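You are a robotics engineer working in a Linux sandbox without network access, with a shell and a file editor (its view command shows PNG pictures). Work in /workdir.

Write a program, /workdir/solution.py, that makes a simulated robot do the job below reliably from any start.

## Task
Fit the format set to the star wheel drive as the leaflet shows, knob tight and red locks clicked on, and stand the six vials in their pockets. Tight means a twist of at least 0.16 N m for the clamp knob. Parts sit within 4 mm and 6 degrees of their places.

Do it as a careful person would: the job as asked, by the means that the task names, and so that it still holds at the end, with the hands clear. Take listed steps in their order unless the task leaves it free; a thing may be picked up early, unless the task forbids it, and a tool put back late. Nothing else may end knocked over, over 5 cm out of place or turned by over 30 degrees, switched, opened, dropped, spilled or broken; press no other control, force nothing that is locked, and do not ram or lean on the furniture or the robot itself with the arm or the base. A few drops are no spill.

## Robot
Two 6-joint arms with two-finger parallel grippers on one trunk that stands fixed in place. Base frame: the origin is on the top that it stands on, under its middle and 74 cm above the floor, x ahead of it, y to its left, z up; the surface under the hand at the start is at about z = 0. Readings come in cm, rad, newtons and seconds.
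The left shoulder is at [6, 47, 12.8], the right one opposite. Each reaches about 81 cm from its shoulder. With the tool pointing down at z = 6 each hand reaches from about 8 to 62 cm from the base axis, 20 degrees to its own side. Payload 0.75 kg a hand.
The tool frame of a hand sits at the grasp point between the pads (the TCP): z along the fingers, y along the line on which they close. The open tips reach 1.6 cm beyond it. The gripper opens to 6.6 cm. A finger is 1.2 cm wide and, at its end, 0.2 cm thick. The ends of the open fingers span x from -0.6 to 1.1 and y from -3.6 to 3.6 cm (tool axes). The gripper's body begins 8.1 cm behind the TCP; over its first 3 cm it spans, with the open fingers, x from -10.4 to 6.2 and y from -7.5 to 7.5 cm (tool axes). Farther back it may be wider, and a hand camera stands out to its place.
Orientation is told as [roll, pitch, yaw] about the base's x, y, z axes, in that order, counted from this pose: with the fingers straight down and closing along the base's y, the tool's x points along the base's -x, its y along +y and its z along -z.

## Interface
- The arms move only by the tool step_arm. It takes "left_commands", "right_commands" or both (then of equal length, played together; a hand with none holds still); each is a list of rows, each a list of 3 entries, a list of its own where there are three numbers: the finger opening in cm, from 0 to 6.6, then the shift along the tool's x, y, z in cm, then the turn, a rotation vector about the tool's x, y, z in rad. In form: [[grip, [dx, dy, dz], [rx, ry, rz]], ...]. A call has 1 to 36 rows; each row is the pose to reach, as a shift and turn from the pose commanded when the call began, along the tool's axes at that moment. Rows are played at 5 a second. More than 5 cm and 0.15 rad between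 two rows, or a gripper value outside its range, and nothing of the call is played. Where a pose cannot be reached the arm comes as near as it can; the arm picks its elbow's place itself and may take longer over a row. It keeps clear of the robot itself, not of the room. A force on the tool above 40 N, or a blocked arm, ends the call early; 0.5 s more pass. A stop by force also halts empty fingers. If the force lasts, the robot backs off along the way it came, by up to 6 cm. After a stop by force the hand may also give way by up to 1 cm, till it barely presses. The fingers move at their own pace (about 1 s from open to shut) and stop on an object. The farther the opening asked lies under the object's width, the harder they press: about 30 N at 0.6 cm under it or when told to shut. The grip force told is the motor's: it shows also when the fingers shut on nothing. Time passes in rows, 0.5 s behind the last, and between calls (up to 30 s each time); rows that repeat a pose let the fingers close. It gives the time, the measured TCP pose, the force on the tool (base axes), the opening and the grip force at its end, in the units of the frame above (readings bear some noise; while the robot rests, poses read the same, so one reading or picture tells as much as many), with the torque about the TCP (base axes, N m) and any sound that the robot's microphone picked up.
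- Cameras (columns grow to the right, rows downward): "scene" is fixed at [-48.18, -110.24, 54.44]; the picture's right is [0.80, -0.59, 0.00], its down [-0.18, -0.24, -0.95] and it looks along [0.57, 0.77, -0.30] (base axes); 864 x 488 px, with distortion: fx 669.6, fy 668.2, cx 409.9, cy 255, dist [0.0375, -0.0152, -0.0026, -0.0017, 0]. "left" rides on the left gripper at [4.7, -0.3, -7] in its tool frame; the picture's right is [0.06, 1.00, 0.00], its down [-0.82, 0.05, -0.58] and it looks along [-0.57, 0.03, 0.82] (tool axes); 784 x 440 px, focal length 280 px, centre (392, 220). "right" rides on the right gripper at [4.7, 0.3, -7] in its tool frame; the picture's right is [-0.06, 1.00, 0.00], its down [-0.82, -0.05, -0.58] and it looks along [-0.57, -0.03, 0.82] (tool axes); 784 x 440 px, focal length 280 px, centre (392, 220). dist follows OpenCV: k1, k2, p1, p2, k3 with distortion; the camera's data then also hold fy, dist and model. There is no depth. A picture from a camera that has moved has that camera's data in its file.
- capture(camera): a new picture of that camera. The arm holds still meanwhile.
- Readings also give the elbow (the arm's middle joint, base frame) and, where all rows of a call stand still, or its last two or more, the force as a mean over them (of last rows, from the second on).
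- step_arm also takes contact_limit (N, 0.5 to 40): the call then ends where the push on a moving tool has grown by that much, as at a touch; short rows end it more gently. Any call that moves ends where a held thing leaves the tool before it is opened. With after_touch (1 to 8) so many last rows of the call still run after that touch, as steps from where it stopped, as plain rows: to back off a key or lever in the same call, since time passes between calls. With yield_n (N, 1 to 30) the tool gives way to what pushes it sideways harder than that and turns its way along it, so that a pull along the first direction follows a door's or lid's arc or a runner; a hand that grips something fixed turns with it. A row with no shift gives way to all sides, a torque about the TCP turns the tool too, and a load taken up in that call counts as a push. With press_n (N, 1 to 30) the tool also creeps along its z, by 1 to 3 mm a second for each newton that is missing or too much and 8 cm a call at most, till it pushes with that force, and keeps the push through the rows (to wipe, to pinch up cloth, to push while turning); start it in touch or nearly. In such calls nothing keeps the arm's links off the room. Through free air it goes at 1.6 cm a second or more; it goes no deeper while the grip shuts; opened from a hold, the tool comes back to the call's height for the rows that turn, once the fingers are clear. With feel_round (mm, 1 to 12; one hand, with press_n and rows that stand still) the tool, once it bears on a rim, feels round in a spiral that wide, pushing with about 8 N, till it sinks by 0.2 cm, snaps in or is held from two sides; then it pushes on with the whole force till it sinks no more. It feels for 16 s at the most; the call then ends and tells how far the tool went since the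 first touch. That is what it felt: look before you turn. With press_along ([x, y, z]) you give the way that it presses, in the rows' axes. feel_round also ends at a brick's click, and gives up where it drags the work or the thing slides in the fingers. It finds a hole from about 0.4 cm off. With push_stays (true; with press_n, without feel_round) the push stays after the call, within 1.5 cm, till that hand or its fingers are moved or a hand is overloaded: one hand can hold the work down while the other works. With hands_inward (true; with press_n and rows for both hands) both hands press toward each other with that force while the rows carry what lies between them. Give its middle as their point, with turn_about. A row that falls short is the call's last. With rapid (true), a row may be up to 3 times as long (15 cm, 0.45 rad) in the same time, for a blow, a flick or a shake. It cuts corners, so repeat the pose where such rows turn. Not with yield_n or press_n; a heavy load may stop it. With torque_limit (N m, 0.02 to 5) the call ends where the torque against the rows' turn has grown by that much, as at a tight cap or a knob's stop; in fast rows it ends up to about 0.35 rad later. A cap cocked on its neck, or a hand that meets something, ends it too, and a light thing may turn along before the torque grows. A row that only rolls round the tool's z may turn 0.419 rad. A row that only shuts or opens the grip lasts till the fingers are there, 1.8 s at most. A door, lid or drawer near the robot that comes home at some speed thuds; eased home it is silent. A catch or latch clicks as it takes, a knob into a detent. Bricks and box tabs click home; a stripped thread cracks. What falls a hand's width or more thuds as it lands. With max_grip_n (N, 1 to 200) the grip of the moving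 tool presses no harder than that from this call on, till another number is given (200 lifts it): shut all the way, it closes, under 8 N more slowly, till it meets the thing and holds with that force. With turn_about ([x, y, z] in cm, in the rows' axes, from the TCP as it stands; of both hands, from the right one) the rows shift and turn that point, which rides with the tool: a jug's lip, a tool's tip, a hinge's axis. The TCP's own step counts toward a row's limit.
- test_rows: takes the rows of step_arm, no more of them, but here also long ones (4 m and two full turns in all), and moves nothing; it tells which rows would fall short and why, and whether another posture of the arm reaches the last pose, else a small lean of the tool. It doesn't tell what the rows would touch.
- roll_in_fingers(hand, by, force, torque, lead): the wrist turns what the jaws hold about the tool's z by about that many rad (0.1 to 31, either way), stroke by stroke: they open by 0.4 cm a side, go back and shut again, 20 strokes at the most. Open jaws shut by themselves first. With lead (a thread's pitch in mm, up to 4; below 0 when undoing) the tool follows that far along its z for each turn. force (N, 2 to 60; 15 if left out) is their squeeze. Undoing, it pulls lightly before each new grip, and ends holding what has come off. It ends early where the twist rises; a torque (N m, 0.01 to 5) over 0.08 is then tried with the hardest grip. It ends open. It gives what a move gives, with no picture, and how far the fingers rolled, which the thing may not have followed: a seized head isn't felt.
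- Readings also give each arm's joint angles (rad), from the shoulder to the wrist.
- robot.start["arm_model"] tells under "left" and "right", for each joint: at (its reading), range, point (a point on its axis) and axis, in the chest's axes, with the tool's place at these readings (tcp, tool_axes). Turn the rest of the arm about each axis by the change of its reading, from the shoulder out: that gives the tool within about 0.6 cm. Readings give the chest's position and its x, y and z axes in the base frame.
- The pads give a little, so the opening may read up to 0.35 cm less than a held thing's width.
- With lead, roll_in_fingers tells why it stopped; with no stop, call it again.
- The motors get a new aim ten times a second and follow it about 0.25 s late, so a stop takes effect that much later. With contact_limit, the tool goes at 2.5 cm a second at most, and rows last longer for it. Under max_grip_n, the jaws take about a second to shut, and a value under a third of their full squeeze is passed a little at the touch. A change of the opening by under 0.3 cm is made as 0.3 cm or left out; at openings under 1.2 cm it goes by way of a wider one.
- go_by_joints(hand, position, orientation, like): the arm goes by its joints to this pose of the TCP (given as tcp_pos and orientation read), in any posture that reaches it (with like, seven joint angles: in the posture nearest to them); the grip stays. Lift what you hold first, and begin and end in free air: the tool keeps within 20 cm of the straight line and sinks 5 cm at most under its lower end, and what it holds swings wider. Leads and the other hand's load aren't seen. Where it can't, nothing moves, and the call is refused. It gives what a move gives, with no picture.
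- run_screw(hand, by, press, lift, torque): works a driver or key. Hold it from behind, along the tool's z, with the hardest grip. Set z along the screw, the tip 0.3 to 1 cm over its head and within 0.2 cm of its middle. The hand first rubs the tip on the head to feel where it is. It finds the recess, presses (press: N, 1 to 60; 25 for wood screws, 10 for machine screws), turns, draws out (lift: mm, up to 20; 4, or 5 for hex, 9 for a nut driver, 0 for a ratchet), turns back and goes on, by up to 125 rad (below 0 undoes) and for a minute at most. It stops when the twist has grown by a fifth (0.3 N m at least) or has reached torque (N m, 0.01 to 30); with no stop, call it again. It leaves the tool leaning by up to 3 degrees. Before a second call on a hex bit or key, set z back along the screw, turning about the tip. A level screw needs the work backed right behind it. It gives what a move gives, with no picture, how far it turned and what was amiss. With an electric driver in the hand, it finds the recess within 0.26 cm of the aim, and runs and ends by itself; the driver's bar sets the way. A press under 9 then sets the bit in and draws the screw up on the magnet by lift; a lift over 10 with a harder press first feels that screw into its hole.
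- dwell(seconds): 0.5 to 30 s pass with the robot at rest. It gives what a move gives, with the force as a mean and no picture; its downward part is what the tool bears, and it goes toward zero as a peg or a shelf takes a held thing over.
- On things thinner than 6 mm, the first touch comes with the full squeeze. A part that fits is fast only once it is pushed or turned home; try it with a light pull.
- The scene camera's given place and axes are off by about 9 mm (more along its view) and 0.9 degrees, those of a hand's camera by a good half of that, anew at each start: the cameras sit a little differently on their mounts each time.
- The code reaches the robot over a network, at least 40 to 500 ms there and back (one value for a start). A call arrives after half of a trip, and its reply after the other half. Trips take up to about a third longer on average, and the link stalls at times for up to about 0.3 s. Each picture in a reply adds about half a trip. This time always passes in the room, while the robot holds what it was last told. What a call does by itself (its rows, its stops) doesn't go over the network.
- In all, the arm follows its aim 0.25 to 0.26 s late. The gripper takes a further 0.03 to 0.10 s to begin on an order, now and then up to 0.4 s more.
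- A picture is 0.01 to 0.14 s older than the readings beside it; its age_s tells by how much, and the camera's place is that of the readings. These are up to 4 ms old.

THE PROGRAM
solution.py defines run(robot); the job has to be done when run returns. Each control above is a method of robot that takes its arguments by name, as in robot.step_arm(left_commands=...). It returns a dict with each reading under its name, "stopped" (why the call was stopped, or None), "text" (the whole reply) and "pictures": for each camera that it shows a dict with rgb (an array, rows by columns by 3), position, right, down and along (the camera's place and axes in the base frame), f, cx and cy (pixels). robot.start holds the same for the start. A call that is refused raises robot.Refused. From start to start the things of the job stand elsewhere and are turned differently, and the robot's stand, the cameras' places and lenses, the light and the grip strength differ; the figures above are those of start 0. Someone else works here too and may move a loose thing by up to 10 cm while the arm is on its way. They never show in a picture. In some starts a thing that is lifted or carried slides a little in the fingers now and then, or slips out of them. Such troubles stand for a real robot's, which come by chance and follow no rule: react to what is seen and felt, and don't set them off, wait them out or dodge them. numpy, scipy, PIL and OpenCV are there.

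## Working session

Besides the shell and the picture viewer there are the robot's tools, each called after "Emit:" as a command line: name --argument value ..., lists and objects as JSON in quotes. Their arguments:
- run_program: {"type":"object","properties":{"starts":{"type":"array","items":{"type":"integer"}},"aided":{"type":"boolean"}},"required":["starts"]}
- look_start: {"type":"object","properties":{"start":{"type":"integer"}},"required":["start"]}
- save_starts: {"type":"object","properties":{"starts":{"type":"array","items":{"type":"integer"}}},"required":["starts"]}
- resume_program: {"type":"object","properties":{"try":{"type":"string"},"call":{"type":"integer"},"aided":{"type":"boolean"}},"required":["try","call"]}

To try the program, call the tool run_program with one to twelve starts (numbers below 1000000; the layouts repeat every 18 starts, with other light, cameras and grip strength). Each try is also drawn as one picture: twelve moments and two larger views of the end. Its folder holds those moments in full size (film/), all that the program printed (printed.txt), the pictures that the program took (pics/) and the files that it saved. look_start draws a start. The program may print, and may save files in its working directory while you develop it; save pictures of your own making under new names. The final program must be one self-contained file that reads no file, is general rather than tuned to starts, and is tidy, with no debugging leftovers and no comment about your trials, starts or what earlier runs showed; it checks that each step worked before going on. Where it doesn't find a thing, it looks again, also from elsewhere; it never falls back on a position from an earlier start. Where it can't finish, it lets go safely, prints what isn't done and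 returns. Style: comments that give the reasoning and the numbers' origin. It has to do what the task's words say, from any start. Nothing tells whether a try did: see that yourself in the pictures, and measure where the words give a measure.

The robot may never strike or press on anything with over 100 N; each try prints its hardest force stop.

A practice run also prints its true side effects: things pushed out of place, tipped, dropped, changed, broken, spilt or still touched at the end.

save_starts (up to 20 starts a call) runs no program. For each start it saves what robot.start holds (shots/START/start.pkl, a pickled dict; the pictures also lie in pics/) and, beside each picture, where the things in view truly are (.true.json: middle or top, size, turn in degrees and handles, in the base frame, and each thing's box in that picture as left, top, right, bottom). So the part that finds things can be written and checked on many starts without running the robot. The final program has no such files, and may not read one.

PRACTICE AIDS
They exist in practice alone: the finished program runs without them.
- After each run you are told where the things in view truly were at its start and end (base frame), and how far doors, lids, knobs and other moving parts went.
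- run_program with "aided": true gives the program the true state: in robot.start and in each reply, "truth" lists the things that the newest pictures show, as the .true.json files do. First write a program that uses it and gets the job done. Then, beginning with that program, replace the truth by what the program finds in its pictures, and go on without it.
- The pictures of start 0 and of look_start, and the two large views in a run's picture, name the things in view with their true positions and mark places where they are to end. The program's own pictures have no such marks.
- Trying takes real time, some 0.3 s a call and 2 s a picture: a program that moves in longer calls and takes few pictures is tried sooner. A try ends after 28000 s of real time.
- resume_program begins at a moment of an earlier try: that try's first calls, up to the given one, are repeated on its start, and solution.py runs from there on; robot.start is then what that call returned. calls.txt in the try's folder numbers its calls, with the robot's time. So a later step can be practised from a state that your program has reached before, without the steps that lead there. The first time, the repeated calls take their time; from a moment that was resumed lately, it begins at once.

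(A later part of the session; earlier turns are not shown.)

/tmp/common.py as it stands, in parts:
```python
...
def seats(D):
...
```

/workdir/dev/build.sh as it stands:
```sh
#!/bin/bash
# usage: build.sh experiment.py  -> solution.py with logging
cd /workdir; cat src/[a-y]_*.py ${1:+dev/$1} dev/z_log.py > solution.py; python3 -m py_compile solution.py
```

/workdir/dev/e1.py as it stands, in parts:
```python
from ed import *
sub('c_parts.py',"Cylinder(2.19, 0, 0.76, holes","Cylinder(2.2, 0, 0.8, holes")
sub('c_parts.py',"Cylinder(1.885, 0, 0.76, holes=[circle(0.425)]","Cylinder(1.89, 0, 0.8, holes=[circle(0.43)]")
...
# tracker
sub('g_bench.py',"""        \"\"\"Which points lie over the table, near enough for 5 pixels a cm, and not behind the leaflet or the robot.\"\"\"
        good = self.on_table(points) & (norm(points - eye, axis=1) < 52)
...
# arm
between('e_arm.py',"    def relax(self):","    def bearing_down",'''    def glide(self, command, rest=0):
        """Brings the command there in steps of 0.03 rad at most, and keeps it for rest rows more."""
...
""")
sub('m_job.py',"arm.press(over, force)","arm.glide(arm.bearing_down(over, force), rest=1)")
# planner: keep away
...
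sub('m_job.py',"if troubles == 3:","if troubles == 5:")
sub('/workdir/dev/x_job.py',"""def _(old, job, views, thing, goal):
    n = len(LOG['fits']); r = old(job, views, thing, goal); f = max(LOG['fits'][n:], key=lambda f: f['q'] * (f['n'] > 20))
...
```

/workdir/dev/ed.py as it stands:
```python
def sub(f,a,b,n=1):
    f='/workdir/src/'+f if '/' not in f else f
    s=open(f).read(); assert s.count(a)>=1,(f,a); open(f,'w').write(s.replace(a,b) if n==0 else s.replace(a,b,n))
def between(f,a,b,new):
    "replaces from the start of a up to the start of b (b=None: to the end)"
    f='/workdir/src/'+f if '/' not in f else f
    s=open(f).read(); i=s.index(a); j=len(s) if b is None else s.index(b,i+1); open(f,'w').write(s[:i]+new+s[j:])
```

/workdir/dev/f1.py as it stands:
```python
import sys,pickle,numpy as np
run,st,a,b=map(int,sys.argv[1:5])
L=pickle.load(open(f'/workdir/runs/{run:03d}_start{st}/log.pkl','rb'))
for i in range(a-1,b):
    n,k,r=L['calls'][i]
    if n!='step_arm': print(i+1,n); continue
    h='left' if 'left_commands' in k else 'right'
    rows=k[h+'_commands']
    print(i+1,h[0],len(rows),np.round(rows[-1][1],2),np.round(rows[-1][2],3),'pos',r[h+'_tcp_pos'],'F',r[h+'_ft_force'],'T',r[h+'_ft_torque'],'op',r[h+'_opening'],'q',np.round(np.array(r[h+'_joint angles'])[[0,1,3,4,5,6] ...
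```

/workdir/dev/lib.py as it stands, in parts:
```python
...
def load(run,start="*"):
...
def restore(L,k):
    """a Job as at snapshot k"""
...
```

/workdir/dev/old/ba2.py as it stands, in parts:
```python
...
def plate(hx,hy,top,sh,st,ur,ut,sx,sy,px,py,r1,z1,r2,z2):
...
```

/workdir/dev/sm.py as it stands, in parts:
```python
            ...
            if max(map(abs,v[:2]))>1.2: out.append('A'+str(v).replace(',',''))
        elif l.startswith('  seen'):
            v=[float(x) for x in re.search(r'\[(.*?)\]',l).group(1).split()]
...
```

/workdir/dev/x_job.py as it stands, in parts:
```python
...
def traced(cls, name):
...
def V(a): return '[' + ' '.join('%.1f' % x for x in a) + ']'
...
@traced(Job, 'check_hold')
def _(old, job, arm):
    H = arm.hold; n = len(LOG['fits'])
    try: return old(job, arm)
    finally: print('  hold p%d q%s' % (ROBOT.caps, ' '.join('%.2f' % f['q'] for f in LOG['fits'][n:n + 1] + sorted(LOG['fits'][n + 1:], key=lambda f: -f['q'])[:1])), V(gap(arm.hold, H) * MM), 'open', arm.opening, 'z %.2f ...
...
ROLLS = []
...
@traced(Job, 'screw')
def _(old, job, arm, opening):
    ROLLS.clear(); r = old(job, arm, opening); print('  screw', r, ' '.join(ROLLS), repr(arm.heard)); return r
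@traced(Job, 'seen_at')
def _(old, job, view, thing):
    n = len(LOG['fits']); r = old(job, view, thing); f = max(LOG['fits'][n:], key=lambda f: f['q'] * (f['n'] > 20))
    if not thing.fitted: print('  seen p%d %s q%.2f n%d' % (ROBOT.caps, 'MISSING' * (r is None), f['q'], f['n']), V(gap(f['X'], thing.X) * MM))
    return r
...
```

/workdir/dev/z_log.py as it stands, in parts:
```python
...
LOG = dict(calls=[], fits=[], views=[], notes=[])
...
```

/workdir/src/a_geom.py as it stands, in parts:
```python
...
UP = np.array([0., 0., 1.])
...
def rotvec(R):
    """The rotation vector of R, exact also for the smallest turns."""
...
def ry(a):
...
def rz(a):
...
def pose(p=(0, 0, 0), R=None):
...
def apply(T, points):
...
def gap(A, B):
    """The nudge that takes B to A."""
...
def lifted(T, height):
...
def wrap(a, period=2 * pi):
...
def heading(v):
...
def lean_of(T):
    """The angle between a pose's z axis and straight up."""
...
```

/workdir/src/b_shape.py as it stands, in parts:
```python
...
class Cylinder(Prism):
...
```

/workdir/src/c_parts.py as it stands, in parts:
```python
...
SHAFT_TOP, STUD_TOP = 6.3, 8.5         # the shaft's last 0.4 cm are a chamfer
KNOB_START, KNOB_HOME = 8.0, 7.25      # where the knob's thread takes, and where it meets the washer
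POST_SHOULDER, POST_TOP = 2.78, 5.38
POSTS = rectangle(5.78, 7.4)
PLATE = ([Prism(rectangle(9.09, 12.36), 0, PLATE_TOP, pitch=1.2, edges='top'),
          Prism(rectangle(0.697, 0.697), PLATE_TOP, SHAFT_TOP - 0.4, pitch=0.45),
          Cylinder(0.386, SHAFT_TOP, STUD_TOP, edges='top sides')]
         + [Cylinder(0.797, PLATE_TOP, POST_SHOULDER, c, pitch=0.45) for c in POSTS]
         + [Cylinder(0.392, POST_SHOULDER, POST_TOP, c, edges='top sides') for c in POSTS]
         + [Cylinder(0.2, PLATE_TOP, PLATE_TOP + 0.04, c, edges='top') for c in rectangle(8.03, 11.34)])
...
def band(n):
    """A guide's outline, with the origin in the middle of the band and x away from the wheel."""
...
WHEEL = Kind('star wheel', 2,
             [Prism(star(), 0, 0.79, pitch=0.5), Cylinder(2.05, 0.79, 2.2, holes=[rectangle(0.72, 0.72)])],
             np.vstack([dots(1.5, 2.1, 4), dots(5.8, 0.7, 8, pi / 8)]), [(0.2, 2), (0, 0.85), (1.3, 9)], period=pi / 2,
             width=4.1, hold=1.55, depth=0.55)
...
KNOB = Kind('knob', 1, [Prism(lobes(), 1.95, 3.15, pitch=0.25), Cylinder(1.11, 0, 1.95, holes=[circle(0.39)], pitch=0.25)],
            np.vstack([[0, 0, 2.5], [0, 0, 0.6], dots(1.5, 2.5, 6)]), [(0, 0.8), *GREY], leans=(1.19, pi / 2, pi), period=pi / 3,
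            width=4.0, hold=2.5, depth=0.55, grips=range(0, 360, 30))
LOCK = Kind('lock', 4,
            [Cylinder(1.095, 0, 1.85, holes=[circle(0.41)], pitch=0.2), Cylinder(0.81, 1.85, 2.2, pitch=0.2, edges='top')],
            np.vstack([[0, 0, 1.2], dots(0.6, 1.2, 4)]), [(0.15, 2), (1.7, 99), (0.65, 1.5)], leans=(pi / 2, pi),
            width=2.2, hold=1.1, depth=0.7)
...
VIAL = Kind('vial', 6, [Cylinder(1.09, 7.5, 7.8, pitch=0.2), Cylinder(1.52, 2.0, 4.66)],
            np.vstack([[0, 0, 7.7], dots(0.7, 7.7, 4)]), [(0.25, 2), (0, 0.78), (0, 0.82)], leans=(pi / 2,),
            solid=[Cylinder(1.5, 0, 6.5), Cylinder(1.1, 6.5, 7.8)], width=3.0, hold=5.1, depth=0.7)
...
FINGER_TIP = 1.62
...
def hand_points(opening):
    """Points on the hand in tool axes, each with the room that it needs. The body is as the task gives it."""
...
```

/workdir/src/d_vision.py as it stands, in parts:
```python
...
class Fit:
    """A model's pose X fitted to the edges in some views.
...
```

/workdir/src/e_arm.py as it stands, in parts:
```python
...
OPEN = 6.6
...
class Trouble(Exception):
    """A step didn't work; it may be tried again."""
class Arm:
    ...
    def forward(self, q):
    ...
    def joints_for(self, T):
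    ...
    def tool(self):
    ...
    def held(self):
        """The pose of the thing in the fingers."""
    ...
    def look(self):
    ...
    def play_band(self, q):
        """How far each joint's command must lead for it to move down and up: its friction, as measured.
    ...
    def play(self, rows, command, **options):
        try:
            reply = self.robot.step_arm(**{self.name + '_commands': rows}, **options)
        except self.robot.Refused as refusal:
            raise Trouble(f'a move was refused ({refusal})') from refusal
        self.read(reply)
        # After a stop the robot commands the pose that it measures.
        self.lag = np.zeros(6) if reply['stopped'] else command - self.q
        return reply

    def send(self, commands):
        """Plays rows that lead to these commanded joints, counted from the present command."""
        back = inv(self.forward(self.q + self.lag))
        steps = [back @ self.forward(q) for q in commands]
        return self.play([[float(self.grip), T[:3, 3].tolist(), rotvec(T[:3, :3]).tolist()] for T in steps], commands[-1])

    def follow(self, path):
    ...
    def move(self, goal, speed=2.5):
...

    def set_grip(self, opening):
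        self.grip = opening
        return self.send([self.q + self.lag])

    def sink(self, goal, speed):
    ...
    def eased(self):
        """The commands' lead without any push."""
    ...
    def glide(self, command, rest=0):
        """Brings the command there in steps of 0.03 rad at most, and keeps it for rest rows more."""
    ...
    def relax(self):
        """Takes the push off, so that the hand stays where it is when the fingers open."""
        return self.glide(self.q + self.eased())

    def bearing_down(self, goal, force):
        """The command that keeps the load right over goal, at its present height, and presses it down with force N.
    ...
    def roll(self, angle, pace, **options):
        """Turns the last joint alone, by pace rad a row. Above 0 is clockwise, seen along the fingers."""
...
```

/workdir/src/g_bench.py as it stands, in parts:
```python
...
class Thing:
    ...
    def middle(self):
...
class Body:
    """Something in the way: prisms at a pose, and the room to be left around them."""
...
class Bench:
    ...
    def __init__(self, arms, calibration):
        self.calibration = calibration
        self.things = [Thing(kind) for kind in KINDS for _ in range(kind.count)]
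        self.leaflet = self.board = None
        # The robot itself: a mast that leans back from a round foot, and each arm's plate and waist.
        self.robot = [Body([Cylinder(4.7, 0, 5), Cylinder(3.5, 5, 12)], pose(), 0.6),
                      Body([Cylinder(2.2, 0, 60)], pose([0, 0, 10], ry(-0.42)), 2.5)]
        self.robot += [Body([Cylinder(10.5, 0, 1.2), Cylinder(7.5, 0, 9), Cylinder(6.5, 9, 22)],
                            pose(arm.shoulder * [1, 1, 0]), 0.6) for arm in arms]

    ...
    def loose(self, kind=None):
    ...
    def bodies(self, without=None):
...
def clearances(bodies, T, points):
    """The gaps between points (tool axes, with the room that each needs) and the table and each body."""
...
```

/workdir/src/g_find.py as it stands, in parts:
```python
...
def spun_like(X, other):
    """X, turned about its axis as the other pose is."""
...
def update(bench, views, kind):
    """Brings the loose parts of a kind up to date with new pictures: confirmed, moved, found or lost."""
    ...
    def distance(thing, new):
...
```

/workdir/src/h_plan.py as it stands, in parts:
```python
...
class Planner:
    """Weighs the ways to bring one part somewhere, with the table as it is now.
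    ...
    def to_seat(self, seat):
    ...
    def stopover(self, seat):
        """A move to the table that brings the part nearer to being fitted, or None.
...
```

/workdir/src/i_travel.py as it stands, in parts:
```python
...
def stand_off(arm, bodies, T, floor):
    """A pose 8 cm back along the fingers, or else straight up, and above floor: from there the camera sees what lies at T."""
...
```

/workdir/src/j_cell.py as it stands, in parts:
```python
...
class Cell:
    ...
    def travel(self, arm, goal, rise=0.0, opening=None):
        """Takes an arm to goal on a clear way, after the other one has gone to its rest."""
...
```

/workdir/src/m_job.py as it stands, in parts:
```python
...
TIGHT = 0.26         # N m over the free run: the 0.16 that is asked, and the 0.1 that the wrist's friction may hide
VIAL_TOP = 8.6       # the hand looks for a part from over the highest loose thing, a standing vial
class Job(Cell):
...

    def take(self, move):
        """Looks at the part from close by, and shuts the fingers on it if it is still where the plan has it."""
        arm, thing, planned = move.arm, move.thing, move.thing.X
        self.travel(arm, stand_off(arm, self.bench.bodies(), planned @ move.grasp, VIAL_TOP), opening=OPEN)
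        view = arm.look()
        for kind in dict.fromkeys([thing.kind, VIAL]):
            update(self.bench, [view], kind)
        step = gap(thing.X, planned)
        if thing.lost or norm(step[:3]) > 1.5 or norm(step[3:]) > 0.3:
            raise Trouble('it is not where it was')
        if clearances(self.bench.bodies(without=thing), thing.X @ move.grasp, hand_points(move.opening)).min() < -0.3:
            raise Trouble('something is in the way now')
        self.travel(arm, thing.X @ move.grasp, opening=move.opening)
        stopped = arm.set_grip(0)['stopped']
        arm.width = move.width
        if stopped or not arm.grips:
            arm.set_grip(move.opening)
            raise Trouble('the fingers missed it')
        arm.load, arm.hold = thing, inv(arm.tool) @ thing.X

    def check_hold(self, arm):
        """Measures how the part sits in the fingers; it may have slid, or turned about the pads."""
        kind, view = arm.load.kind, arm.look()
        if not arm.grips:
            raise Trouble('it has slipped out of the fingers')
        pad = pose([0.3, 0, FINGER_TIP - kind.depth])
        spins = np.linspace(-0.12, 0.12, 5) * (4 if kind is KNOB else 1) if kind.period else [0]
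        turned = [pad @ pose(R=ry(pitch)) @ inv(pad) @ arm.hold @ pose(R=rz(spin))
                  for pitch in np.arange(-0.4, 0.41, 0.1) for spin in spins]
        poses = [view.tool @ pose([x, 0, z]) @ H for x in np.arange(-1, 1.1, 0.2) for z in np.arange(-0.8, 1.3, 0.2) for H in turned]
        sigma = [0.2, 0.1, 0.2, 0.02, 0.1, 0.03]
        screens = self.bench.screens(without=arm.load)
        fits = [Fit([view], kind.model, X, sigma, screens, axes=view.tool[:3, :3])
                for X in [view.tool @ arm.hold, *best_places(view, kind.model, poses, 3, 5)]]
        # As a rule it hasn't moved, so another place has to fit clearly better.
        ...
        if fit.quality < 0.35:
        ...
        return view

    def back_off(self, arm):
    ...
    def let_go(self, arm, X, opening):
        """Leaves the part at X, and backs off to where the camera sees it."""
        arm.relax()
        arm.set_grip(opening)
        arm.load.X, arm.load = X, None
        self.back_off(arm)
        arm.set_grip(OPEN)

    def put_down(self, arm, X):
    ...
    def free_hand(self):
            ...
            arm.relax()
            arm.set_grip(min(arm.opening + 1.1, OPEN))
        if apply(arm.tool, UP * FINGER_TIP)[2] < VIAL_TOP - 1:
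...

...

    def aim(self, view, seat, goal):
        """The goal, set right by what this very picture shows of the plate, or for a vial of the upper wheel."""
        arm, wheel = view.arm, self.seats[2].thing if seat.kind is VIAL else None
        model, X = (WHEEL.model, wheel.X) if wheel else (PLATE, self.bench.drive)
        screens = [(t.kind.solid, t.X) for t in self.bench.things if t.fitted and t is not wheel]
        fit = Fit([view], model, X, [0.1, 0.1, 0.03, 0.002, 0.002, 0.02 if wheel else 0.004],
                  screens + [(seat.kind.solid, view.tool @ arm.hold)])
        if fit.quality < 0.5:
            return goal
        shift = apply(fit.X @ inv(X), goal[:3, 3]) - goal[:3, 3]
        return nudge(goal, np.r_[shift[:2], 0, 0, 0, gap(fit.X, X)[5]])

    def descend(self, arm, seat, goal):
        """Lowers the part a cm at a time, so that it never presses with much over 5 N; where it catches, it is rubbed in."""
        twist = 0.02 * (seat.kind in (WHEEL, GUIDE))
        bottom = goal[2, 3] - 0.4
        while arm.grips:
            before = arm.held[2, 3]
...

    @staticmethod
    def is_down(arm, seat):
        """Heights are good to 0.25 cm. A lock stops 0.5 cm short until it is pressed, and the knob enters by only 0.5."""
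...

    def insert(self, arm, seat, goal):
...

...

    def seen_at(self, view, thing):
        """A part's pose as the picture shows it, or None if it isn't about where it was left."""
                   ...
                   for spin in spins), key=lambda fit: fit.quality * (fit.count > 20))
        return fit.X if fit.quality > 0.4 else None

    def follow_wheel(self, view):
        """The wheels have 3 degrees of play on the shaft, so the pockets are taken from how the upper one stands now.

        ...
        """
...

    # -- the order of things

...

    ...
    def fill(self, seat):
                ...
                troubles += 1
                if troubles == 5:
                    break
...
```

```bash
cd /workdir/dev; cat > g3.py <<'E'
from lib import *
D=pickle.load(open('guardD.pkl','rb'))
class Far(Body):
    def clearance(s,p,n): return min((pr.distance(apply(s.back,p))-n).min() for pr in s.prisms)-s.room
for r,top,room in ((3.5,12,2.5),(4.7,12,2.5),(4.7,14,3.2),(5.0,14,3.0),(5.2,16,3.0)):
    B=[Far([Cylinder(4.7,0,5),Cylinder(r,5,top)],pose(),0.6),Far([Cylinder(2.2, 0, 60)], pose([0, 0, 10], ry(-0.42)), room)]
    c=np.array([clearances(B,T,hand_points(op))[1:].min() for n,T,op in D]); print(r,top,room,np.sort(c)[::-1][:8].round(1))
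E
python3 g3.py
python3 - <<'E'
from ed import *
sub('e_arm.py','''        # After a stop the robot commands the pose that it measures.
        self.lag = np.zeros(6) if reply['stopped'] else command - self.q
        return reply

    def send(self, commands):
        """Plays rows that lead to these commanded joints, counted from the present command."""
        back = inv(self.forward(self.q + self.lag))
        steps = [back @ self.forward(q) for q in commands]
        return self.play([[float(self.grip), T[:3, 3].tolist(), rotvec(T[:3, :3]).tolist()] for T in steps], commands[-1])
''','''        # After a stop, or a row that falls short, the robot commands the pose that it has come to.
        self.lag = np.zeros(6) if reply['stopped'] or 'out of reach' in reply['text'] else command - self.q
        return reply

    def rows(self, commands):
        """The rows that lead to these commanded joints, counted from the present command."""
        back = inv(self.forward(self.q + self.lag))
        steps = [back @ self.forward(q) for q in commands]
        return [[float(self.grip), T[:3, 3].tolist(), rotvec(T[:3, :3]).tolist()] for T in steps]

    def send(self, commands):
        return self.play(self.rows(commands), commands[-1])

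    def is_barred(self, poses):
        """Whether the robot would stop short of one of these poses, to keep clear of its own body."""
        rows = self.rows([self.joints_for(T) for T in poses])
        return "robot's body" in self.robot.test_rows(**{self.name + '_commands': rows})['text']
''')
sub('e_arm.py','''    def set_grip(self, opening):
        self.grip = opening
''','''    def set_grip(self, opening):
        self.relax()
        self.grip = opening
''')
sub('e_arm.py','''        """Takes the push off, so that the hand stays where it is when the fingers open."""
        return self.glide(self.q + self.eased())
''','''        """Takes every push off, so that the hand neither jumps nor creeps when the fingers move."""
        return self.glide(self.q + self.play_band(self.q).mean(0))
''')
between('m_job.py','    def take(self, move):','    def check_hold','''    def take(self, move):
        """Looks at the part from close by, and shuts the fingers on it if it is still where the plan has it."""
        arm, thing, planned = move.arm, move.thing, move.thing.X
        self.travel(arm, stand_off(arm, self.bench.bodies(), planned @ move.grasp, VIAL_TOP), opening=OPEN)
        view = arm.look()
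        for kind in dict.fromkeys([thing.kind, VIAL]):
            update(self.bench, [view], kind)
        step, T = gap(thing.X, planned), thing.X @ move.grasp
        if thing.lost or norm(step[:3]) > 1.5 or norm(step[3:]) > 0.3:
            raise Trouble('it is not where it was')
        if clearances(self.bench.bodies(without=thing), T, hand_points(move.opening)).min() < -0.3:
            raise Trouble('something is in the way now')
        if arm.is_barred([lifted(T, 2), T, lifted(T, 4), lifted(T, 10)]):
            raise Trouble("the robot's own body is in the way")
        # A long move may end 6 mm off. So the fingertips halt just over the part, and a short one goes on from there.
        hover = apply(thing.X, thing.kind.skin)[:, 2].max() + 0.8 - apply(T, UP * FINGER_TIP)[2]
        self.travel(arm, lifted(T, hover), opening=move.opening)
        if self.seen_at(arm.look(), thing, 0.3) is None:
            thing.lost = True
            raise Trouble('it is no longer under the hand')
        arm.move(T, 0.8)
        if arm.tool[2, 3] > T[2, 3] + 0.8:
            raise Trouble('the fingers met something')
        arm.width = move.width
        if arm.set_grip(0)['stopped'] or not arm.grips:
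            arm.set_grip(move.opening)
            raise Trouble('the fingers missed it')
        # The fingers draw the part to their middle.
        arm.load, arm.hold = thing, pose([0, -(inv(arm.tool) @ T)[1, 3], 0]) @ inv(arm.tool) @ thing.X

''')
sub('m_job.py','np.arange(-0.4, 0.41, 0.1) for spin','np.arange(-0.5, 0.51, 0.1) for spin')
sub('m_job.py','''        arm.relax()
        arm.set_grip(opening)
        arm.load.X, arm.load = X, None
        self.back_off(arm)
        arm.set_grip(OPEN)
''','''        arm.set_grip(opening)
        arm.load.X, arm.load = X, None
        self.back_off(arm)
        arm.set_grip(OPEN)
''')
sub('m_job.py','''            arm.relax()
            arm.set_grip(min(arm.opening + 1.1, OPEN))''','''            arm.set_grip(min(arm.opening + 1.1, OPEN))''')
between('m_job.py','    def aim(self','    def descend','''    def aim(self, view, seat, goal):
        """The goal, set right by what this very picture shows of the plate.

        A vial goes by the upper wheel instead, as the wheels have 3 degrees of play on the shaft.
        """
        arm, drive, wheel = view.arm, self.bench.drive, self.seats[2].thing if seat.kind is VIAL else None
        model, X = (WHEEL.model, wheel.X) if wheel else (PLATE, drive)
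        screens = [(t.kind.solid, t.X) for t in self.bench.things if t.fitted and t is not wheel]
        fit = Fit([view], model, X, [0.1, 0.1, 0.03, 0.002, 0.002, 0.03 if wheel else 0.004],
                  screens + [(seat.kind.solid, view.tool @ arm.hold)], spreads=(5, 4, 3, 2, 1.5, 1))
        if fit.quality < 0.5:
            return goal
        turn = wrap(heading(fit.X[:3, 0]) - heading(drive[:3, 0]), pi / 4)
        return pose([*fit.X[:2, 3], 0], rz(turn)) @ pose(-drive[:3, 3]) @ goal

''')
sub('m_job.py','''        bottom = goal[2, 3] - 0.4
''','''        bottom = goal[2, 3] + {LOCK: 0.1, VIAL: -0.2}.get(seat.kind, -0.4)     # a lock only touches its catch
''')
between('m_job.py','''    @staticmethod
    def click''','    def seen_at','''    def click(self, arm, seat, goal):
        """Presses a lock home, with 2 N more at each step; it takes about 10.

        A click that falls between two calls isn't heard. So without one, the lock is drawn off and put on anew.
        """
        for attempt in range(3):
            if attempt:
                arm.relax()
                arm.move(lifted(arm.tool, 3), 1.0)
                self.insert(arm, seat, goal)
            upright = pose(arm.held[:3, 3], spun_like(goal, arm.held)[:3, :3])
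            for force in range(4, 21, 2):
                if 'snap' in arm.heard or arm.glide(arm.bearing_down(upright, force), rest=2)['stopped']:
                    break
            if 'snap' in arm.heard:
                return True
        return False

    @staticmethod
    def true_up(arm, goal):
        """On its way down a vial may push the wheels round in their play, by 3.5 mm; this pulls them back."""
        for _ in range(4):
            if norm(gap(arm.held, goal)[:2]) > 0.15:
                arm.move(lifted(goal, 0.1) @ inv(arm.hold), 0.4)

    @staticmethod
    def screw(move, X):
        """Turns the knob at X on, stroke by stroke, until the twist says that it is tight.

        Six turns lie between the thread's start and the washer. The fingers go back by whole sixths of a
        turn, so that they meet the lobes alike each time.
        """
        arm, free = move.arm, []
        # The wrist turns only about the tool's own axis, so a knob that has slid in the fingers is taken anew.
        centred = norm(apply(arm.hold, [[0, 0, 0], [0, 0, KNOB.height]])[:, :2], axis=1).max() < 0.25
        for stroke in range(14):
            if stroke or not centred or arm.q[5] > 1.0:
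                arm.set_grip(move.opening)
                arm.roll(-pi / 3 * ((arm.q[5] + 2.9) // (pi / 3)), 0.4)
                T = spun_like(X, arm.tool @ inv(move.grasp)) @ move.grasp
                if norm(gap(arm.tool, T)[:3]) > 0.25:
                    arm.move(T, 0.5)
                arm.set_grip(0)
                if not arm.grips:
                    break
            begin = arm.q[5]
            stopped = arm.roll(2.3 - begin, 0.25, torque_limit=0.12)['stopped']
            if not stopped:
                free.append(arm.twist)
            # A stop by torque springs back, so the last bit goes in small steps that don't stop.
            running = np.median(free) if free else 0.1
            for step in range(20):
                if arm.q[5] > 2.9 or not (stopped and step < 5 or arm.twist > running + 0.05):
                    break
                arm.roll(0.06, 0.06)
                if arm.twist > running + TIGHT:
                    return True
            X = lifted(X, max(-KNOB_PITCH * (arm.q[5] - begin) / (2 * pi), KNOB_HOME - X[2, 3]))
        return False

    def fit(self, move, seat):
        """Brings the part that the hand has taken into its seat, makes it fast, lets go and checks that it sits."""
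        arm, thing, goal, fast = move.arm, move.thing, move.goal, True
        self.insert(arm, seat, goal)
        if seat.kind is LOCK:
            fast = self.click(arm, seat, goal)
        if seat.kind is VIAL:
            self.true_up(arm, goal)
        if seat.kind is KNOB:
            # From now on the knob hangs on its thread and must not be lifted.
            thing.X, arm.load = lifted(spun_like(goal, arm.held), min(arm.held[2, 3] - KNOB_START, 0)), None
            fast = self.screw(move, thing.X)
            arm.load, goal = thing, lifted(goal, KNOB_HOME - KNOB_START)
        self.let_go(arm, goal, move.opening)
        X = self.seen_at(arm.look(), thing)
        thing.lost = X is None
        if thing.lost:
            raise Trouble('it is not in its seat')
        # The task allows 4 mm and 6 degrees.
        thing.X, step = X, gap(X, goal)
        if norm(step[:2]) > 0.33 or abs(step[2]) > 0.4 or lean_of(X) > 0.1:
            raise Trouble("it doesn't sit as it should")
        if not fast:
            raise Trouble("it isn't fast")
        # Only the turn about its axis is free; the rest is known better from the seat.
        thing.X, thing.fitted, seat.thing = spun_like(goal, X), True, thing

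''')
sub('m_job.py','def seen_at(self, view, thing):','def seen_at(self, view, thing, least=0.4):')
sub('m_job.py','fit.quality > 0.4 else None','fit.quality > least else None')
between('m_job.py','    def follow_wheel','    # -- the order of things','')
sub('m_job.py','troubles == 5','troubles == 7')
sub('c_parts.py','KNOB_START, KNOB_HOME = 8.0, 7.25      # where the knob\'s thread takes, and where it meets the washer\n','KNOB_START, KNOB_HOME = 8.0, 7.25      # where the knob\'s thread takes, and where it meets the washer\nKNOB_PITCH = 0.125\n')
sub('/workdir/dev/x_job.py','''def _(old, job, arm):
    n = ROBOT.n; r = old(arm); print('  click', r, ROBOT.n - n,''','''def _(old, job, arm, *a):
    n = ROBOT.n; r = old(job, arm, *a); print('  click', r, ROBOT.n - n,''')
sub('/workdir/dev/x_job.py','''def _(old, job, arm, opening):
    ROLLS.clear(); r = old(job, arm, opening); print('  screw', r, ' '.join(ROLLS), repr(arm.heard)); return r''','''def _(old, job, move, X):
    arm = move.arm; ROLLS.clear(); r = old(move, X); print('  screw', r, ' '.join(ROLLS), repr(arm.heard)); return r
@traced(Job, 'true_up')
def _(old, job, arm, goal):
    a = gap(arm.held, goal); n = ROBOT.n; old(arm, goal); print('  true', V(a[:3] * 10), ROBOT.n - n, V(gap(arm.held, goal)[:3] * 10))''')
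sub('/workdir/dev/x_job.py','''def _(old, job, view, thing):
    n = len(LOG['fits']); r = old(job, view, thing); f = max(LOG['fits'][n:], key=lambda f: f['q'] * (f['n'] > 20))
    if not thing.fitted: print('  seen p%d %s q%.2f n%d' % (ROBOT.caps,''','''def _(old, job, view, thing, *a):
    n = len(LOG['fits']); r = old(job, view, thing, *a); f = max(LOG['fits'][n:], key=lambda f: f['q'] * (f['n'] > 20))
    print('  %s p%d %s q%.2f n%d' % ('near' if a else 'seen', ROBOT.caps,''')
sub('/workdir/dev/sm.py',"elif l.startswith('  seen'):","elif l.startswith('  true'): out.append('t'+l.split(']')[1].split()[0])\n        elif l.startswith('  seen') or l.startswith('  near'):")
E
```

```text
3.5 12 2.5 [ 0.1  0.1  0.   0.  -0.6 -0.7 -0.8 -0.8]
4.7 12 2.5 [ 0.1  0.1  0.   0.  -0.6 -0.8 -1.1 -1.5]
4.7 14 3.2 [ 0.1 -0.5 -1.1 -1.3 -1.5 -1.5 -1.7 -1.8]
5.0 14 3.0 [-0.1 -0.8 -1.1 -1.3 -1.3 -1.5 -1.6 -2. ]
5.2 16 3.0 [-0.4 -1.  -1.1 -1.3 -1.6 -2.1 -2.1 -2.2]
```

```bash
cd /workdir/dev; python3 - <<'E'
from ed import *
sub('m_job.py','(arm.q[5] + 2.9) //','(arm.q[5] + 2.98) //')
sub('g_bench.py','''        # The robot itself: a mast that leans back from a round foot, and each arm's plate and waist.
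        self.robot = [Body([Cylinder(4.7, 0, 5), Cylinder(3.5, 5, 12)], pose(), 0.6),
                      Body([Cylinder(2.2, 0, 60)], pose([0, 0, 10], ry(-0.42)), 2.5)]''','''        # The robot itself: a mast that leans back from a round foot, and each arm's plate and waist. Around the
        # mast the room is a cm more than the robot keeps clear of its own accord.
        self.robot = [Body([Cylinder(4.7, 0, 5), Cylinder(5.2, 5, 16)], pose(), 0.6),
                      Body([Cylinder(2.2, 0, 60)], pose([0, 0, 10], ry(-0.42)), 3.0)]''')
E
cat > g4.py <<'E'
from lib import *
for st in ('14','5'):
    L=load(19,st)
    for k in range(7,11):
        job=restore(L,k); seat=job.seats[k]
        for t in job.bench.loose(LOCK):
            if norm(t.X[:2,3])<16:
                m=Planner(job.arms,job.bench,t).to_seat(seat); m2=Planner(job.arms,job.bench,t).stopover(seat) if k==10 else None
                print(st,k,t.X[:3,3].round(1),m and (m.arm.name,round(m.cost,1),round(m.tilt*57.3)),m2 and (m2.arm.name,round(m2.cost,1),round(m2.tilt*57.3)))
E
python3 g4.py; cat sim.py | head -60
```

```text
14 7 [ 1.3 -7.1  0. ] None None
14 8 [ 1.3 -7.1  0. ] ('right', np.float64(14.4), -40) None
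14 9 [ 1.3 -7.1  0. ] ('right', np.float64(13.7), -40) None
14 10 [ 1.5 -6.9  0. ] ('right', np.float64(14.4), -40) ('right', np.float64(15.2), -40)
5 7 [10.1  2.9  0. ] ('left', np.float64(7.9), -20) None
5 7 [  0.1 -14.7   0. ] ('right', np.float64(6.9), 10) None
5 8 [10.3  3.1  0. ] ('left', np.float64(7.7), -20) None
5 9 [10.3  3.1  0. ] ('right', np.float64(8.0), -20) None
from lib import *
NAMES={'bronze thrust ring':RING,'thick steel washer':WASHER,'star wheel':WHEEL,'curved guide':GUIDE,'clamp knob':KNOB,'quick lock':LOCK,'test vial':VIAL}
DR={0:(28,-4),5:(28,-4),3:(33,1),8:(33,1),14:(33,1),15:(33,1),10:(38,6)}
def truth_things(th):
    out=[]
    for t in th:
        k=NAMES[t['name']]; R=rz(np.radians(t['yaw']))@ry(np.radians(t['tilt']))@rz(pi/6*(0<t['tilt']<170)); X=pose(np.array(t['centre'])-R@UP*k.height/2,R)
        if k is GUIDE: X=X@pose([1.75,0,0])
        out.append(Thing(k,X)); out[-1].t=t
    return out
def world(s):
    S=pickle.load(open(f'/workdir/shots/{s}/start.pkl','rb')); job=Job(Fake(S)); job.calibration.place=np.r_[DR.get(s,(38,-4)),0.]
    b=job.bench; b.leaflet=b.drive@pose([17,0,0]); th=[]
    for c in ('scene','left','right'):
        T=json.load(open(f'/workdir/shots/{s}/pics/000_{c}.true.json')); T=T if isinstance(T,list) else T['things']
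        th+=[t for t in T if t['name'] in NAMES and not any(t['centre']==u['centre'] for u in th)]
    try: b.board=pickle.load(open(f'/tmp/board{s}.pkl','rb'))
    except FileNotFoundError: pass
    b.things=truth_things(th); job.seats=seats_on(b.drive); return job
if __name__=='__main__':
  import sys
  for s in map(int,sys.argv[1:]):
    job=world(s); b=job.bench; t0=time.time(); line=[]
    for seat in job.seats:
        if not b.loose(seat.kind): continue
        txt=''
        for k in range(6):
            try: m,last=job.next_move(seat,0)
            except Trouble as e: txt+='FAIL'; break
            m.thing.X=m.goal
            if last: txt+='%s%.0f/%.0f'%(m.arm.name[0].upper(),m.tilt*57.3,m.cost); m.thing.fitted=True; seat.thing=m.thing; break
            txt+='[%s %s%.0f/%.0f(%.0f,%.0f)%.0f]'%(m.thing.kind.name[:4],m.arm.name[0],m.tilt*57.3,m.cost,*m.goal[:2,3],lean_of(m.goal)*57.3)
        line.append(seat.kind.name[:2]+':'+txt)
    print(s,'%.0fs'%(time.time()-t0),' '.join(line),flush=True)
```

```bash
cd /workdir/dev; ./build.sh x_job.py
```

```text
(no output)
```

Emit:
run_program --starts '[4,6,7,11,13,14,16,17]' --aided true

```text
start 4: the program ran to its end; ended at 227 s after 83 calls; force stops 0; side effects: none; picture: runs/022_start4/film.png
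truly, at the start (base frame, cm): bronze thrust ring middle [51.0, 38.7, 1.6], turned 169.0 degrees; thick steel washer middle [29.3, 32.0, 0.4], turned -9.0 degrees; star wheel middle [19.0, 18.9, 1.1], turned -10.0 degrees; star wheel middle [44.0, 19.3, 1.1], turned -118.0 degrees; curved guide middle [41.4, -38.9, 0.7], turned -174.0 degrees; curved guide middle [32.5, -20.8, 0.7], turned 89.0 degrees; test vial middle [59.2, -37.3, 3.9], turned -2.0 degrees; test vial middle [54.0, -42.2, 3.9], turned -7.0 degrees; test vial middle [49.7, -33.2, 3.9], turned -94.0 degrees; test vial middle [19.8, -16.3, 3.9], turned -118.0 degrees; test vial middle [36.1, -52.3, 3.9], turned 129.0 degrees; test vial middle [27.6, -32.7, 3.9], turned -98.0 degrees; clamp knob middle [30.2, 39.8, 1.6], turned -76.0 degrees; quick lock middle [51.4, -20.6, 1.1], turned -33.0 degrees; quick lock middle [51.8, -6.7, 1.1], turned -65.0 degrees; quick lock middle [12.3, -20.9, 1.1], turned -148.0 degrees
truly, at the end (base frame, cm): bronze thrust ring middle [51.0, 38.7, 1.6], turned 169.0 degrees; thick steel washer middle [29.3, 32.0, 0.4], turned -9.0 degrees; star wheel middle [19.0, 18.9, 1.1], turned -10.0 degrees; star wheel middle [44.0, 19.3, 1.1], turned -118.0 degrees; curved guide middle [41.4, -38.9, 0.7], turned -174.0 degrees; curved guide middle [32.5, -20.8, 0.7], turned 89.0 degrees; test vial middle [59.2, -37.3, 3.9], turned -2.0 degrees; test vial middle [54.0, -42.2, 3.9], turned -7.0 degrees; test vial middle [49.7, -33.2, 3.9], turned -94.0 degrees; test vial middle [19.8, -16.3, 3.9], turned -118.0 degrees; test vial middle [36.1, -52.3, 3.9], turned 129.0 degrees; test vial middle [27.6, -32.7, 3.9], turned -98.0 degrees; clamp knob middle [30.2, 39.8,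 1.6], turned -76.0 degrees; quick lock middle [51.4, -20.6, 1.1], turned -33.0 degrees; quick lock middle [20.7, 5.0, 1.1], turned -78.0 degrees; quick lock middle [12.3, -20.9, 1.1], turned -148.0 degrees
real 810 s; cpu 183 calls 83 pics 30

start 6: the program ran to its end; ended at 1240 s after 589 calls; force stops 0; side effects: none; picture: runs/022_start6/film.png
truly, at the start (base frame, cm): bronze thrust ring middle [60.2, 42.7, 0.4], turned 54.0 degrees; thick steel washer middle [34.9, -1.4, 1.6], turned -106.0 degrees; star wheel middle [16.4, 16.3, 1.1], turned 169.0 degrees; star wheel middle [47.2, 18.5, 1.1], turned -110.0 degrees; curved guide middle [38.0, -23.7, 0.7], turned -90.0 degrees; curved guide middle [37.6, -33.0, 0.7], turned -92.0 degrees; test vial middle [18.3, -30.4, 3.9], turned 1.0 degrees; test vial middle [38.5, -40.7, 3.9], turned -70.0 degrees; test vial middle [7.6, -17.9, 3.9], turned 152.0 degrees; test vial middle [32.2, -41.2, 3.9], turned 6.0 degrees; test vial middle [50.7, -41.2, 3.9], turned 37.0 degrees; clamp knob middle [27.9, 38.6, 1.6], turned -126.0 degrees; quick lock middle [24.4, -14.5, 1.1], turned -116.0 degrees; quick lock middle [23.7, -6.9, 1.1], turned -58.0 degrees; quick lock middle [15.6, -8.1, 1.1], turned -24.0 degrees; quick lock middle [14.7, -19.7, 1.1], turned 100.0 degrees
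truly, at the end (base frame, cm): thick steel washer middle [38.0, -3.9, 6.8], turned -85.0 degrees; star wheel middle [38.0, -4.0, 5.3], turned 180.0 degrees; star wheel middle [38.0, -4.0, 3.1], turned -90.0 degrees; curved guide middle [38.0, 3.6, 3.5], turned 90.0 degrees; curved guide middle [38.0, -11.6, 3.5], turned -90.0 degrees; test vial middle [33.3, 0.6, 5.1], turned 78.0 degrees; test vial middle [42.6, -8.5, 5.1], turned 31.0 degrees; test vial middle [37.9, 2.4, 5.1], turned -134.0 degrees; test vial middle [38.1, -10.4, 5.1], turned 21.0 degrees; test vial middle [33.3, -8.5, 5.1], turned -11.0 degrees; test vial middle [42.6, 0.7, 5.1], turned 34.0 degrees; clamp knob middle [38.0, -4.0, 8.9], turned -172.0 degrees; quick lock middle [32.2, -11.4, 5.3], turned -117.0 degrees; quick lock middle [43.8, 3.4, 5.3], turned -12.0 degrees; quick lock middle [32.2, 3.4, 5.3], turned -2.0 degrees; quick lock middle [43.8, -11.4, 5.3], turned 81.0 degrees
real 1526 s; cpu 272 calls 589 pics 125

start 7: the program ran to its end; ended at 1055 s after 586 calls; force stops 0; side effects: none; picture: runs/022_start7/film.png
truly, at the start (base frame, cm): bronze thrust ring middle [48.9, 39.4, 1.3], turned -10.0 degrees; thick steel washer middle [32.6, 38.3, 0.4], turned 171.0 degrees; star wheel middle [28.7, 22.6, 1.1], turned -74.0 degrees; star wheel middle [47.2, 18.5, 1.1], turned -110.0 degrees; curved guide middle [33.6, -22.9, 0.7], turned -93.0 degrees; curved guide middle [38.0, -30.2, 0.7], turned -90.0 degrees; test vial middle [17.9, -38.2, 3.9], turned -173.0 degrees; test vial middle [46.0, -37.5, 3.9], turned 175.0 degrees; test vial middle [19.3, -19.7, 3.9], turned -32.0 degrees; test vial middle [11.9, -19.7, 3.9], turned 12.0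 degrees; test vial middle [23.5, -45.2, 3.9], turned -123.0 degrees; test vial middle [19.4, -32.6, 3.9], turned -94.0 degrees; clamp knob middle [56.2, 41.3, 1.6], turned -38.0 degrees; quick lock middle [50.0, -0.3, 1.1], turned -39.0 degrees; quick lock middle [25.2, -1.6, 1.1], turned -138.0 degrees; quick lock middle [50.9, -12.5, 1.1], turned -174.0 degrees
truly, at the end (base frame, cm): thick steel washer middle [38.0, -4.0, 6.8], turned -148.0 degrees; star wheel middle [38.0, -4.0, 5.3], turned 0.0 degrees; star wheel middle [38.0, -4.0, 3.1], turned -90.0 degrees; curved guide middle [38.1, 3.6, 3.5], turned 90.0 degrees; curved guide middle [38.0, -11.6, 3.5], turned -90.0 degrees; test vial middle [33.4, -8.4, 5.1], turned -10.0 degrees; test vial middle [42.6, 0.7, 5.1], turned -112.0 degrees; test vial middle [37.9, 2.6, 5.1], turned 58.0 degrees; test vial middle [33.4, 0.6, 5.1], turned 57.0 degrees; test vial middle [38.0, -10.4, 5.1], turned -82.0 degrees; test vial middle [42.8, -8.6, 5.1], turned -44.0 degrees; clamp knob middle [38.0, -4.0, 8.9], turned 5.0 degrees; quick lock middle [43.8, -11.4, 5.3], turned -37.0 degrees; quick lock middle [32.2, -11.4, 5.3], turned -124.0 degrees; quick lock middle [32.2, 3.4, 5.3], turned -112.0 degrees; quick lock middle [43.8, 3.4, 5.3], turned 108.0 degrees
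real 1457 s; cpu 257 calls 586 pics 125

start 11: the program ran to its end; ended at 1043 s after 572 calls; force stops 0; side effects: none; picture: runs/022_start11/film.png
truly, at the start (base frame, cm): bronze thrust ring middle [43.3, 41.7, 0.4], turned -95.0 degrees; thick steel washer middle [24.3, 34.4, 0.4], turned 69.0 degrees; star wheel middle [28.2, 17.5, 1.1], turned 0.0 degrees; star wheel middle [47.2, 18.5, 1.1], turned -110.0 degrees; curved guide middle [30.2, -32.6, 0.7], turned -170.0 degrees; curved guide middle [56.0, -47.1, 0.7], turned -153.0 degrees; test vial middle [57.3, -33.0, 3.9], turned 87.0 degrees; test vial middle [49.0, -10.3, 3.9], turned -108.0 degrees; test vial middle [39.9, -34.3, 3.9], turned -82.0 degrees; test vial middle [35.8, -48.0, 3.9], turned -91.0 degrees; test vial middle [19.4, -47.9, 3.9], turned 81.0 degrees; clamp knob middle [17.8, 16.2, 1.6], turned 100.0 degrees; quick lock middle [15.0, 6.8, 1.1], turned -130.0 degrees; quick lock middle [24.0, -16.5, 1.1], turned 165.0 degrees; quick lock middle [23.4, -8.6, 1.1], turned -77.0 degrees; quick lock middle [10.4, -12.7, 1.1], turned -23.0 degrees
truly, at the end (base frame, cm): thick steel washer middle [38.0, -4.0, 6.8], turned -38.0 degrees; star wheel middle [38.0, -3.9, 5.3], turned -90.0 degrees; star wheel middle [38.0, -3.9, 3.1], turned 180.0 degrees; curved guide middle [38.0, -11.6, 3.5], turned -90.0 degrees; curved guide middle [38.0, 3.6, 3.5], turned 90.0 degrees; test vial middle [38.0, -10.3, 5.1], turned 143.0 degrees; test vial middle [38.1, 2.6, 5.1], turned -4.0 degrees; test vial middle [42.6, 0.6, 5.1], turned -101.0 degrees; test vial middle [33.5, 0.6, 5.1], turned 26.0 degrees; test vial middle [42.5, -8.5, 5.1], turned -1.0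 degrees; test vial middle [33.5, -8.4, 5.1], turned -71.0 degrees; clamp knob middle [38.0, -4.0, 8.9], turned 109.0 degrees; quick lock middle [32.2, 3.4, 5.3], turned -114.0 degrees; quick lock middle [32.2, -11.4, 5.3], turned 165.0 degrees; quick lock middle [43.8, 3.4, 5.3], turned -67.0 degrees; quick lock middle [43.8, -11.4, 5.3], turned -68.0 degrees
real 1415 s; cpu 247 calls 572 pics 122

start 13: the program ran to its end; ended at 1204 s after 603 calls; force stops 0; side effects: none; picture: runs/022_start13/film.png
truly, at the start (base frame, cm): bronze thrust ring middle [64.1, 24.9, 0.4], turned 139.0 degrees; thick steel washer middle [17.6, 23.6, 0.4], turned -83.0 degrees; star wheel middle [30.5, 18.5, 1.1], turned -78.0 degrees; star wheel middle [47.2, 18.5, 1.1], turned -110.0 degrees; curved guide middle [10.9, -12.2, 0.7], turned -18.0 degrees; curved guide middle [40.8, -30.8, 0.7], turned -85.0 degrees; test vial middle [42.5, -38.3, 3.9], turned 111.0 degrees; test vial middle [42.8, -21.4, 3.9], turned -87.0 degrees; test vial middle [30.7, -51.0, 3.9], turned 161.0 degrees; test vial middle [42.2, -44.9, 3.9], turned 0.0 degrees; test vial middle [43.9, -51.1, 3.9], turned -79.0 degrees; clamp knob middle [50.0, 37.2, 2.8], turned -16.0 degrees; quick lock middle [51.1, 1.6, 1.1], turned 178.0 degrees; quick lock middle [20.9, 2.8, 1.1], turned 30.0 degrees; quick lock middle [14.7, 14.9, 1.1], turned 70.0 degrees; quick lock middle [24.0, -8.7, 1.1], turned 143.0 degrees
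truly, at the end (base frame, cm): thick steel washer middle [38.0, -3.9, 6.8], turned -173.0 degrees; star wheel middle [38.0, -4.0, 5.3], turned -1.0 degrees; star wheel middle [38.0, -4.0, 3.1], turned -91.0 degrees; curved guide middle [38.0, 3.7, 3.5], turned 90.0 degrees; curved guide middle [38.0, -11.6, 3.5], turned -90.0 degrees; test vial middle [33.5, 0.6, 5.1], turned -155.0 degrees; test vial middle [42.6, 0.5, 5.1], turned -119.0 degrees; test vial middle [42.4, -8.6, 5.1], turned -121.0 degrees; test vial middle [38.0, -10.3, 5.1], turned 86.0 degrees; test vial middle [38.0, 2.6, 5.1], turned 129.0 degrees; test vial middle [33.5, -8.4, 5.1], turned -48.0 degrees; clamp knob middle [38.0, -4.0, 8.9], turned -54.0 degrees; quick lock middle [32.2, -11.4, 5.3], turned 173.0 degrees; quick lock middle [32.2, 3.4, 5.3], turned 50.0 degrees; quick lock middle [43.8, -11.4, 5.3], turned -6.0 degrees; quick lock middle [43.8, 3.4, 5.3], turned 158.0 degrees
real 1516 s; cpu 252 calls 603 pics 135

start 14: the program ran to its end; ended at 1299 s after 620 calls; force stops 0; side effects: none; picture: runs/022_start14/film.png
truly, at the start (base frame, cm): bronze thrust ring middle [40.5, 47.8, 0.4], turned 21.0 degrees; thick steel washer middle [32.0, 47.5, 0.4], turned -53.0 degrees; star wheel middle [14.7, 15.6, 1.1], turned -102.0 degrees; star wheel middle [42.2, 23.5, 1.1], turned -110.0 degrees; curved guide middle [36.3, -17.6, 0.7], turned -91.0 degrees; curved guide middle [33.0, -25.2, 0.7], turned -90.0 degrees; test vial middle [37.1, -46.2, 3.9], turned 68.0 degrees; test vial middle [58.4, -39.1, 3.9], turned 23.0 degrees; test vial middle [47.6, -25.4, 3.9], turned -154.0 degrees; test vial middle [23.3, -32.0, 3.9], turned 134.0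 degrees; test vial middle [43.9, -32.9, 3.9], turned 24.0 degrees; test vial middle [60.2, -31.4, 3.9], turned 28.0 degrees; clamp knob middle [21.0, 35.3, 1.6], turned 162.0 degrees; quick lock middle [45.9, 11.1, 1.1], turned -146.0 degrees; quick lock middle [1.9, -7.3, 1.1], turned -64.0 degrees; quick lock middle [2.7, -25.7, 1.1], turned -143.0 degrees
truly, at the end (base frame, cm): thick steel washer middle [33.0, 1.0, 6.8], turned -53.0 degrees; star wheel middle [33.0, 1.0, 5.3], turned -91.0 degrees; star wheel middle [33.0, 1.0, 3.1], turned -90.0 degrees; curved guide middle [33.0, 8.7, 3.5], turned 90.0 degrees; curved guide middle [33.0, -6.6, 3.5], turned -90.0 degrees; test vial middle [33.0, -5.4, 5.1], turned 85.0 degrees; test vial middle [37.5, 5.6, 5.1], turned 33.0 degrees; test vial middle [28.5, 5.5, 5.1], turned -127.0 degrees; test vial middle [37.5, -3.6, 5.1], turned 149.0 degrees; test vial middle [33.0, 7.4, 5.1], turned 69.0 degrees; test vial middle [28.5, -3.5, 5.1], turned 17.0 degrees; clamp knob middle [33.0, 1.0, 8.9], turned 113.0 degrees; quick lock middle [38.8, 8.4, 5.3], turned -15.0 degrees; quick lock middle [38.8, -6.4, 5.3], turned -75.0 degrees; quick lock middle [27.2, -6.4, 5.3], turned 155.0 degrees; quick lock middle [27.2, 8.4, 5.3], turned -96.0 degrees
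real 1614 s; cpu 315 calls 620 pics 131

start 16: the program ran to its end; ended at 1006 s after 574 calls; force stops 0; side effects: none; picture: runs/022_start16/film.png
truly, at the start (base frame, cm): bronze thrust ring middle [48.3, 44.2, 0.4], turned 26.0 degrees; thick steel washer middle [58.2, 37.9, 0.4], turned 39.0 degrees; star wheel middle [17.3, 24.5, 1.1], turned -80.0 degrees; star wheel middle [45.0, 19.7, 1.1], turned -179.0 degrees; curved guide middle [29.5, -43.0, 0.7], turned -99.0 degrees; curved guide middle [40.1, -32.2, 0.7], turned -82.0 degrees; test vial middle [63.6, -30.5, 3.9], turned -114.0 degrees; test vial middle [37.4, -51.1, 3.9], turned -109.0 degrees; test vial middle [59.2, -49.9, 3.9], turned 36.0 degrees; test vial middle [18.2, -19.2, 3.9], turned 23.0 degrees; test vial middle [52.4, -53.4, 3.9], turned 173.0 degrees; test vial middle [44.5, -44.6, 3.9], turned 178.0 degrees; clamp knob middle [34.2, 20.8, 1.6], turned -89.0 degrees; quick lock middle [11.6, -1.2, 1.1], turned 126.0 degrees; quick lock middle [24.0, -20.1, 1.1], turned 120.0 degrees; hub board middle [42.5, 32.5, 0.9], turned -90.0 degrees
truly, at the end (base frame, cm): thick steel washer middle [38.0, -3.9, 6.8], turned -38.0 degrees; star wheel middle [38.0, -3.9, 5.3], turned 0.0 degrees; star wheel middle [38.0, -3.9, 3.1], turned -180.0 degrees; curved guide middle [38.0, -11.6, 3.5], turned -89.0 degrees; curved guide middle [38.0, 3.7, 3.5], turned 90.0 degrees; test vial middle [33.3, -8.5, 5.1], turned -136.0 degrees; test vial middle [38.0, -10.4, 5.1], turned -79.0 degrees; test vial middle [42.6, 0.8, 5.1], turned 59.0 degrees; test vial middle [37.9, 2.5, 5.1], turned 114.0 degrees; test vial middle [42.6, -8.5, 5.1], turned -81.0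 degrees; test vial middle [33.5, 0.5, 5.1], turned -56.0 degrees; clamp knob middle [38.0, -4.0, 8.9], turned -127.0 degrees; quick lock middle [43.8, -11.4, 5.3], turned 68.0 degrees; quick lock middle [32.2, -11.4, 5.3], turned -69.0 degrees; quick lock middle [32.2, 3.4, 5.3], turned 22.0 degrees; quick lock middle [43.8, 3.4, 5.3], turned 61.0 degrees
real 1387 s; cpu 238 calls 574 pics 125

start 17: the program ran to its end; ended at 1218 s after 588 calls; force stops 0; side effects: none; picture: runs/022_start17/film.png
truly, at the start (base frame, cm): bronze thrust ring middle [39.2, -0.5, 1.6], turned -162.0 degrees; thick steel washer middle [34.3, 44.0, 0.4], turned 145.0 degrees; star wheel middle [30.5, 18.5, 1.1], turned -78.0 degrees; star wheel middle [47.2, 18.5, 1.1], turned -110.0 degrees; curved guide middle [22.5, -42.9, 0.7], turned -9.0 degrees; curved guide middle [43.9, -28.6, 0.7], turned -88.0 degrees; test vial middle [46.1, -18.4, 3.9], turned -127.0 degrees; test vial middle [22.3, -13.9, 3.9], turned 127.0 degrees; test vial middle [32.5, -42.1, 3.9], turned -37.0 degrees; test vial middle [40.3, -19.3, 3.9], turned -126.0 degrees; test vial middle [47.1, -48.7, 3.9], turned 35.0 degrees; test vial middle [40.4, -42.8, 3.9], turned 48.0 degrees; clamp knob middle [44.9, 38.7, 1.6], turned 16.0 degrees; quick lock middle [24.2, -20.7, 1.1], turned -33.0 degrees; quick lock middle [51.4, -6.8, 1.1], turned -168.0 degrees; hub board middle [42.5, 32.5, 0.9], turned -90.0 degrees
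truly, at the end (base frame, cm): thick steel washer middle [38.0, -4.0, 6.8], turned 158.0 degrees; star wheel middle [38.0, -4.0, 5.3], turned 0.0 degrees; star wheel middle [38.0, -4.0, 3.1], turned -91.0 degrees; curved guide middle [38.0, -11.5, 3.5], turned -90.0 degrees; curved guide middle [38.0, 3.7, 3.5], turned 90.0 degrees; test vial middle [42.5, 0.7, 5.1], turned -98.0 degrees; test vial middle [38.0, 2.4, 5.1], turned 143.0 degrees; test vial middle [33.5, -8.4, 5.1], turned -33.0 degrees; test vial middle [33.5, 0.5, 5.1], turned -36.0 degrees; test vial middle [37.9, -10.3, 5.1], turned 86.0 degrees; test vial middle [42.6, -8.5, 5.1], turned 131.0 degrees; clamp knob middle [38.0, -4.0, 8.9], turned 9.0 degrees; quick lock middle [43.8, -11.4, 5.3], turned 122.0 degrees; quick lock middle [32.2, -11.4, 5.3], turned -25.0 degrees; quick lock middle [32.2, 3.4, 5.3], turned -112.0 degrees; quick lock middle [43.8, 3.4, 5.3], turned -75.0 degrees
real 1510 s; cpu 261 calls 588 pics 126
```

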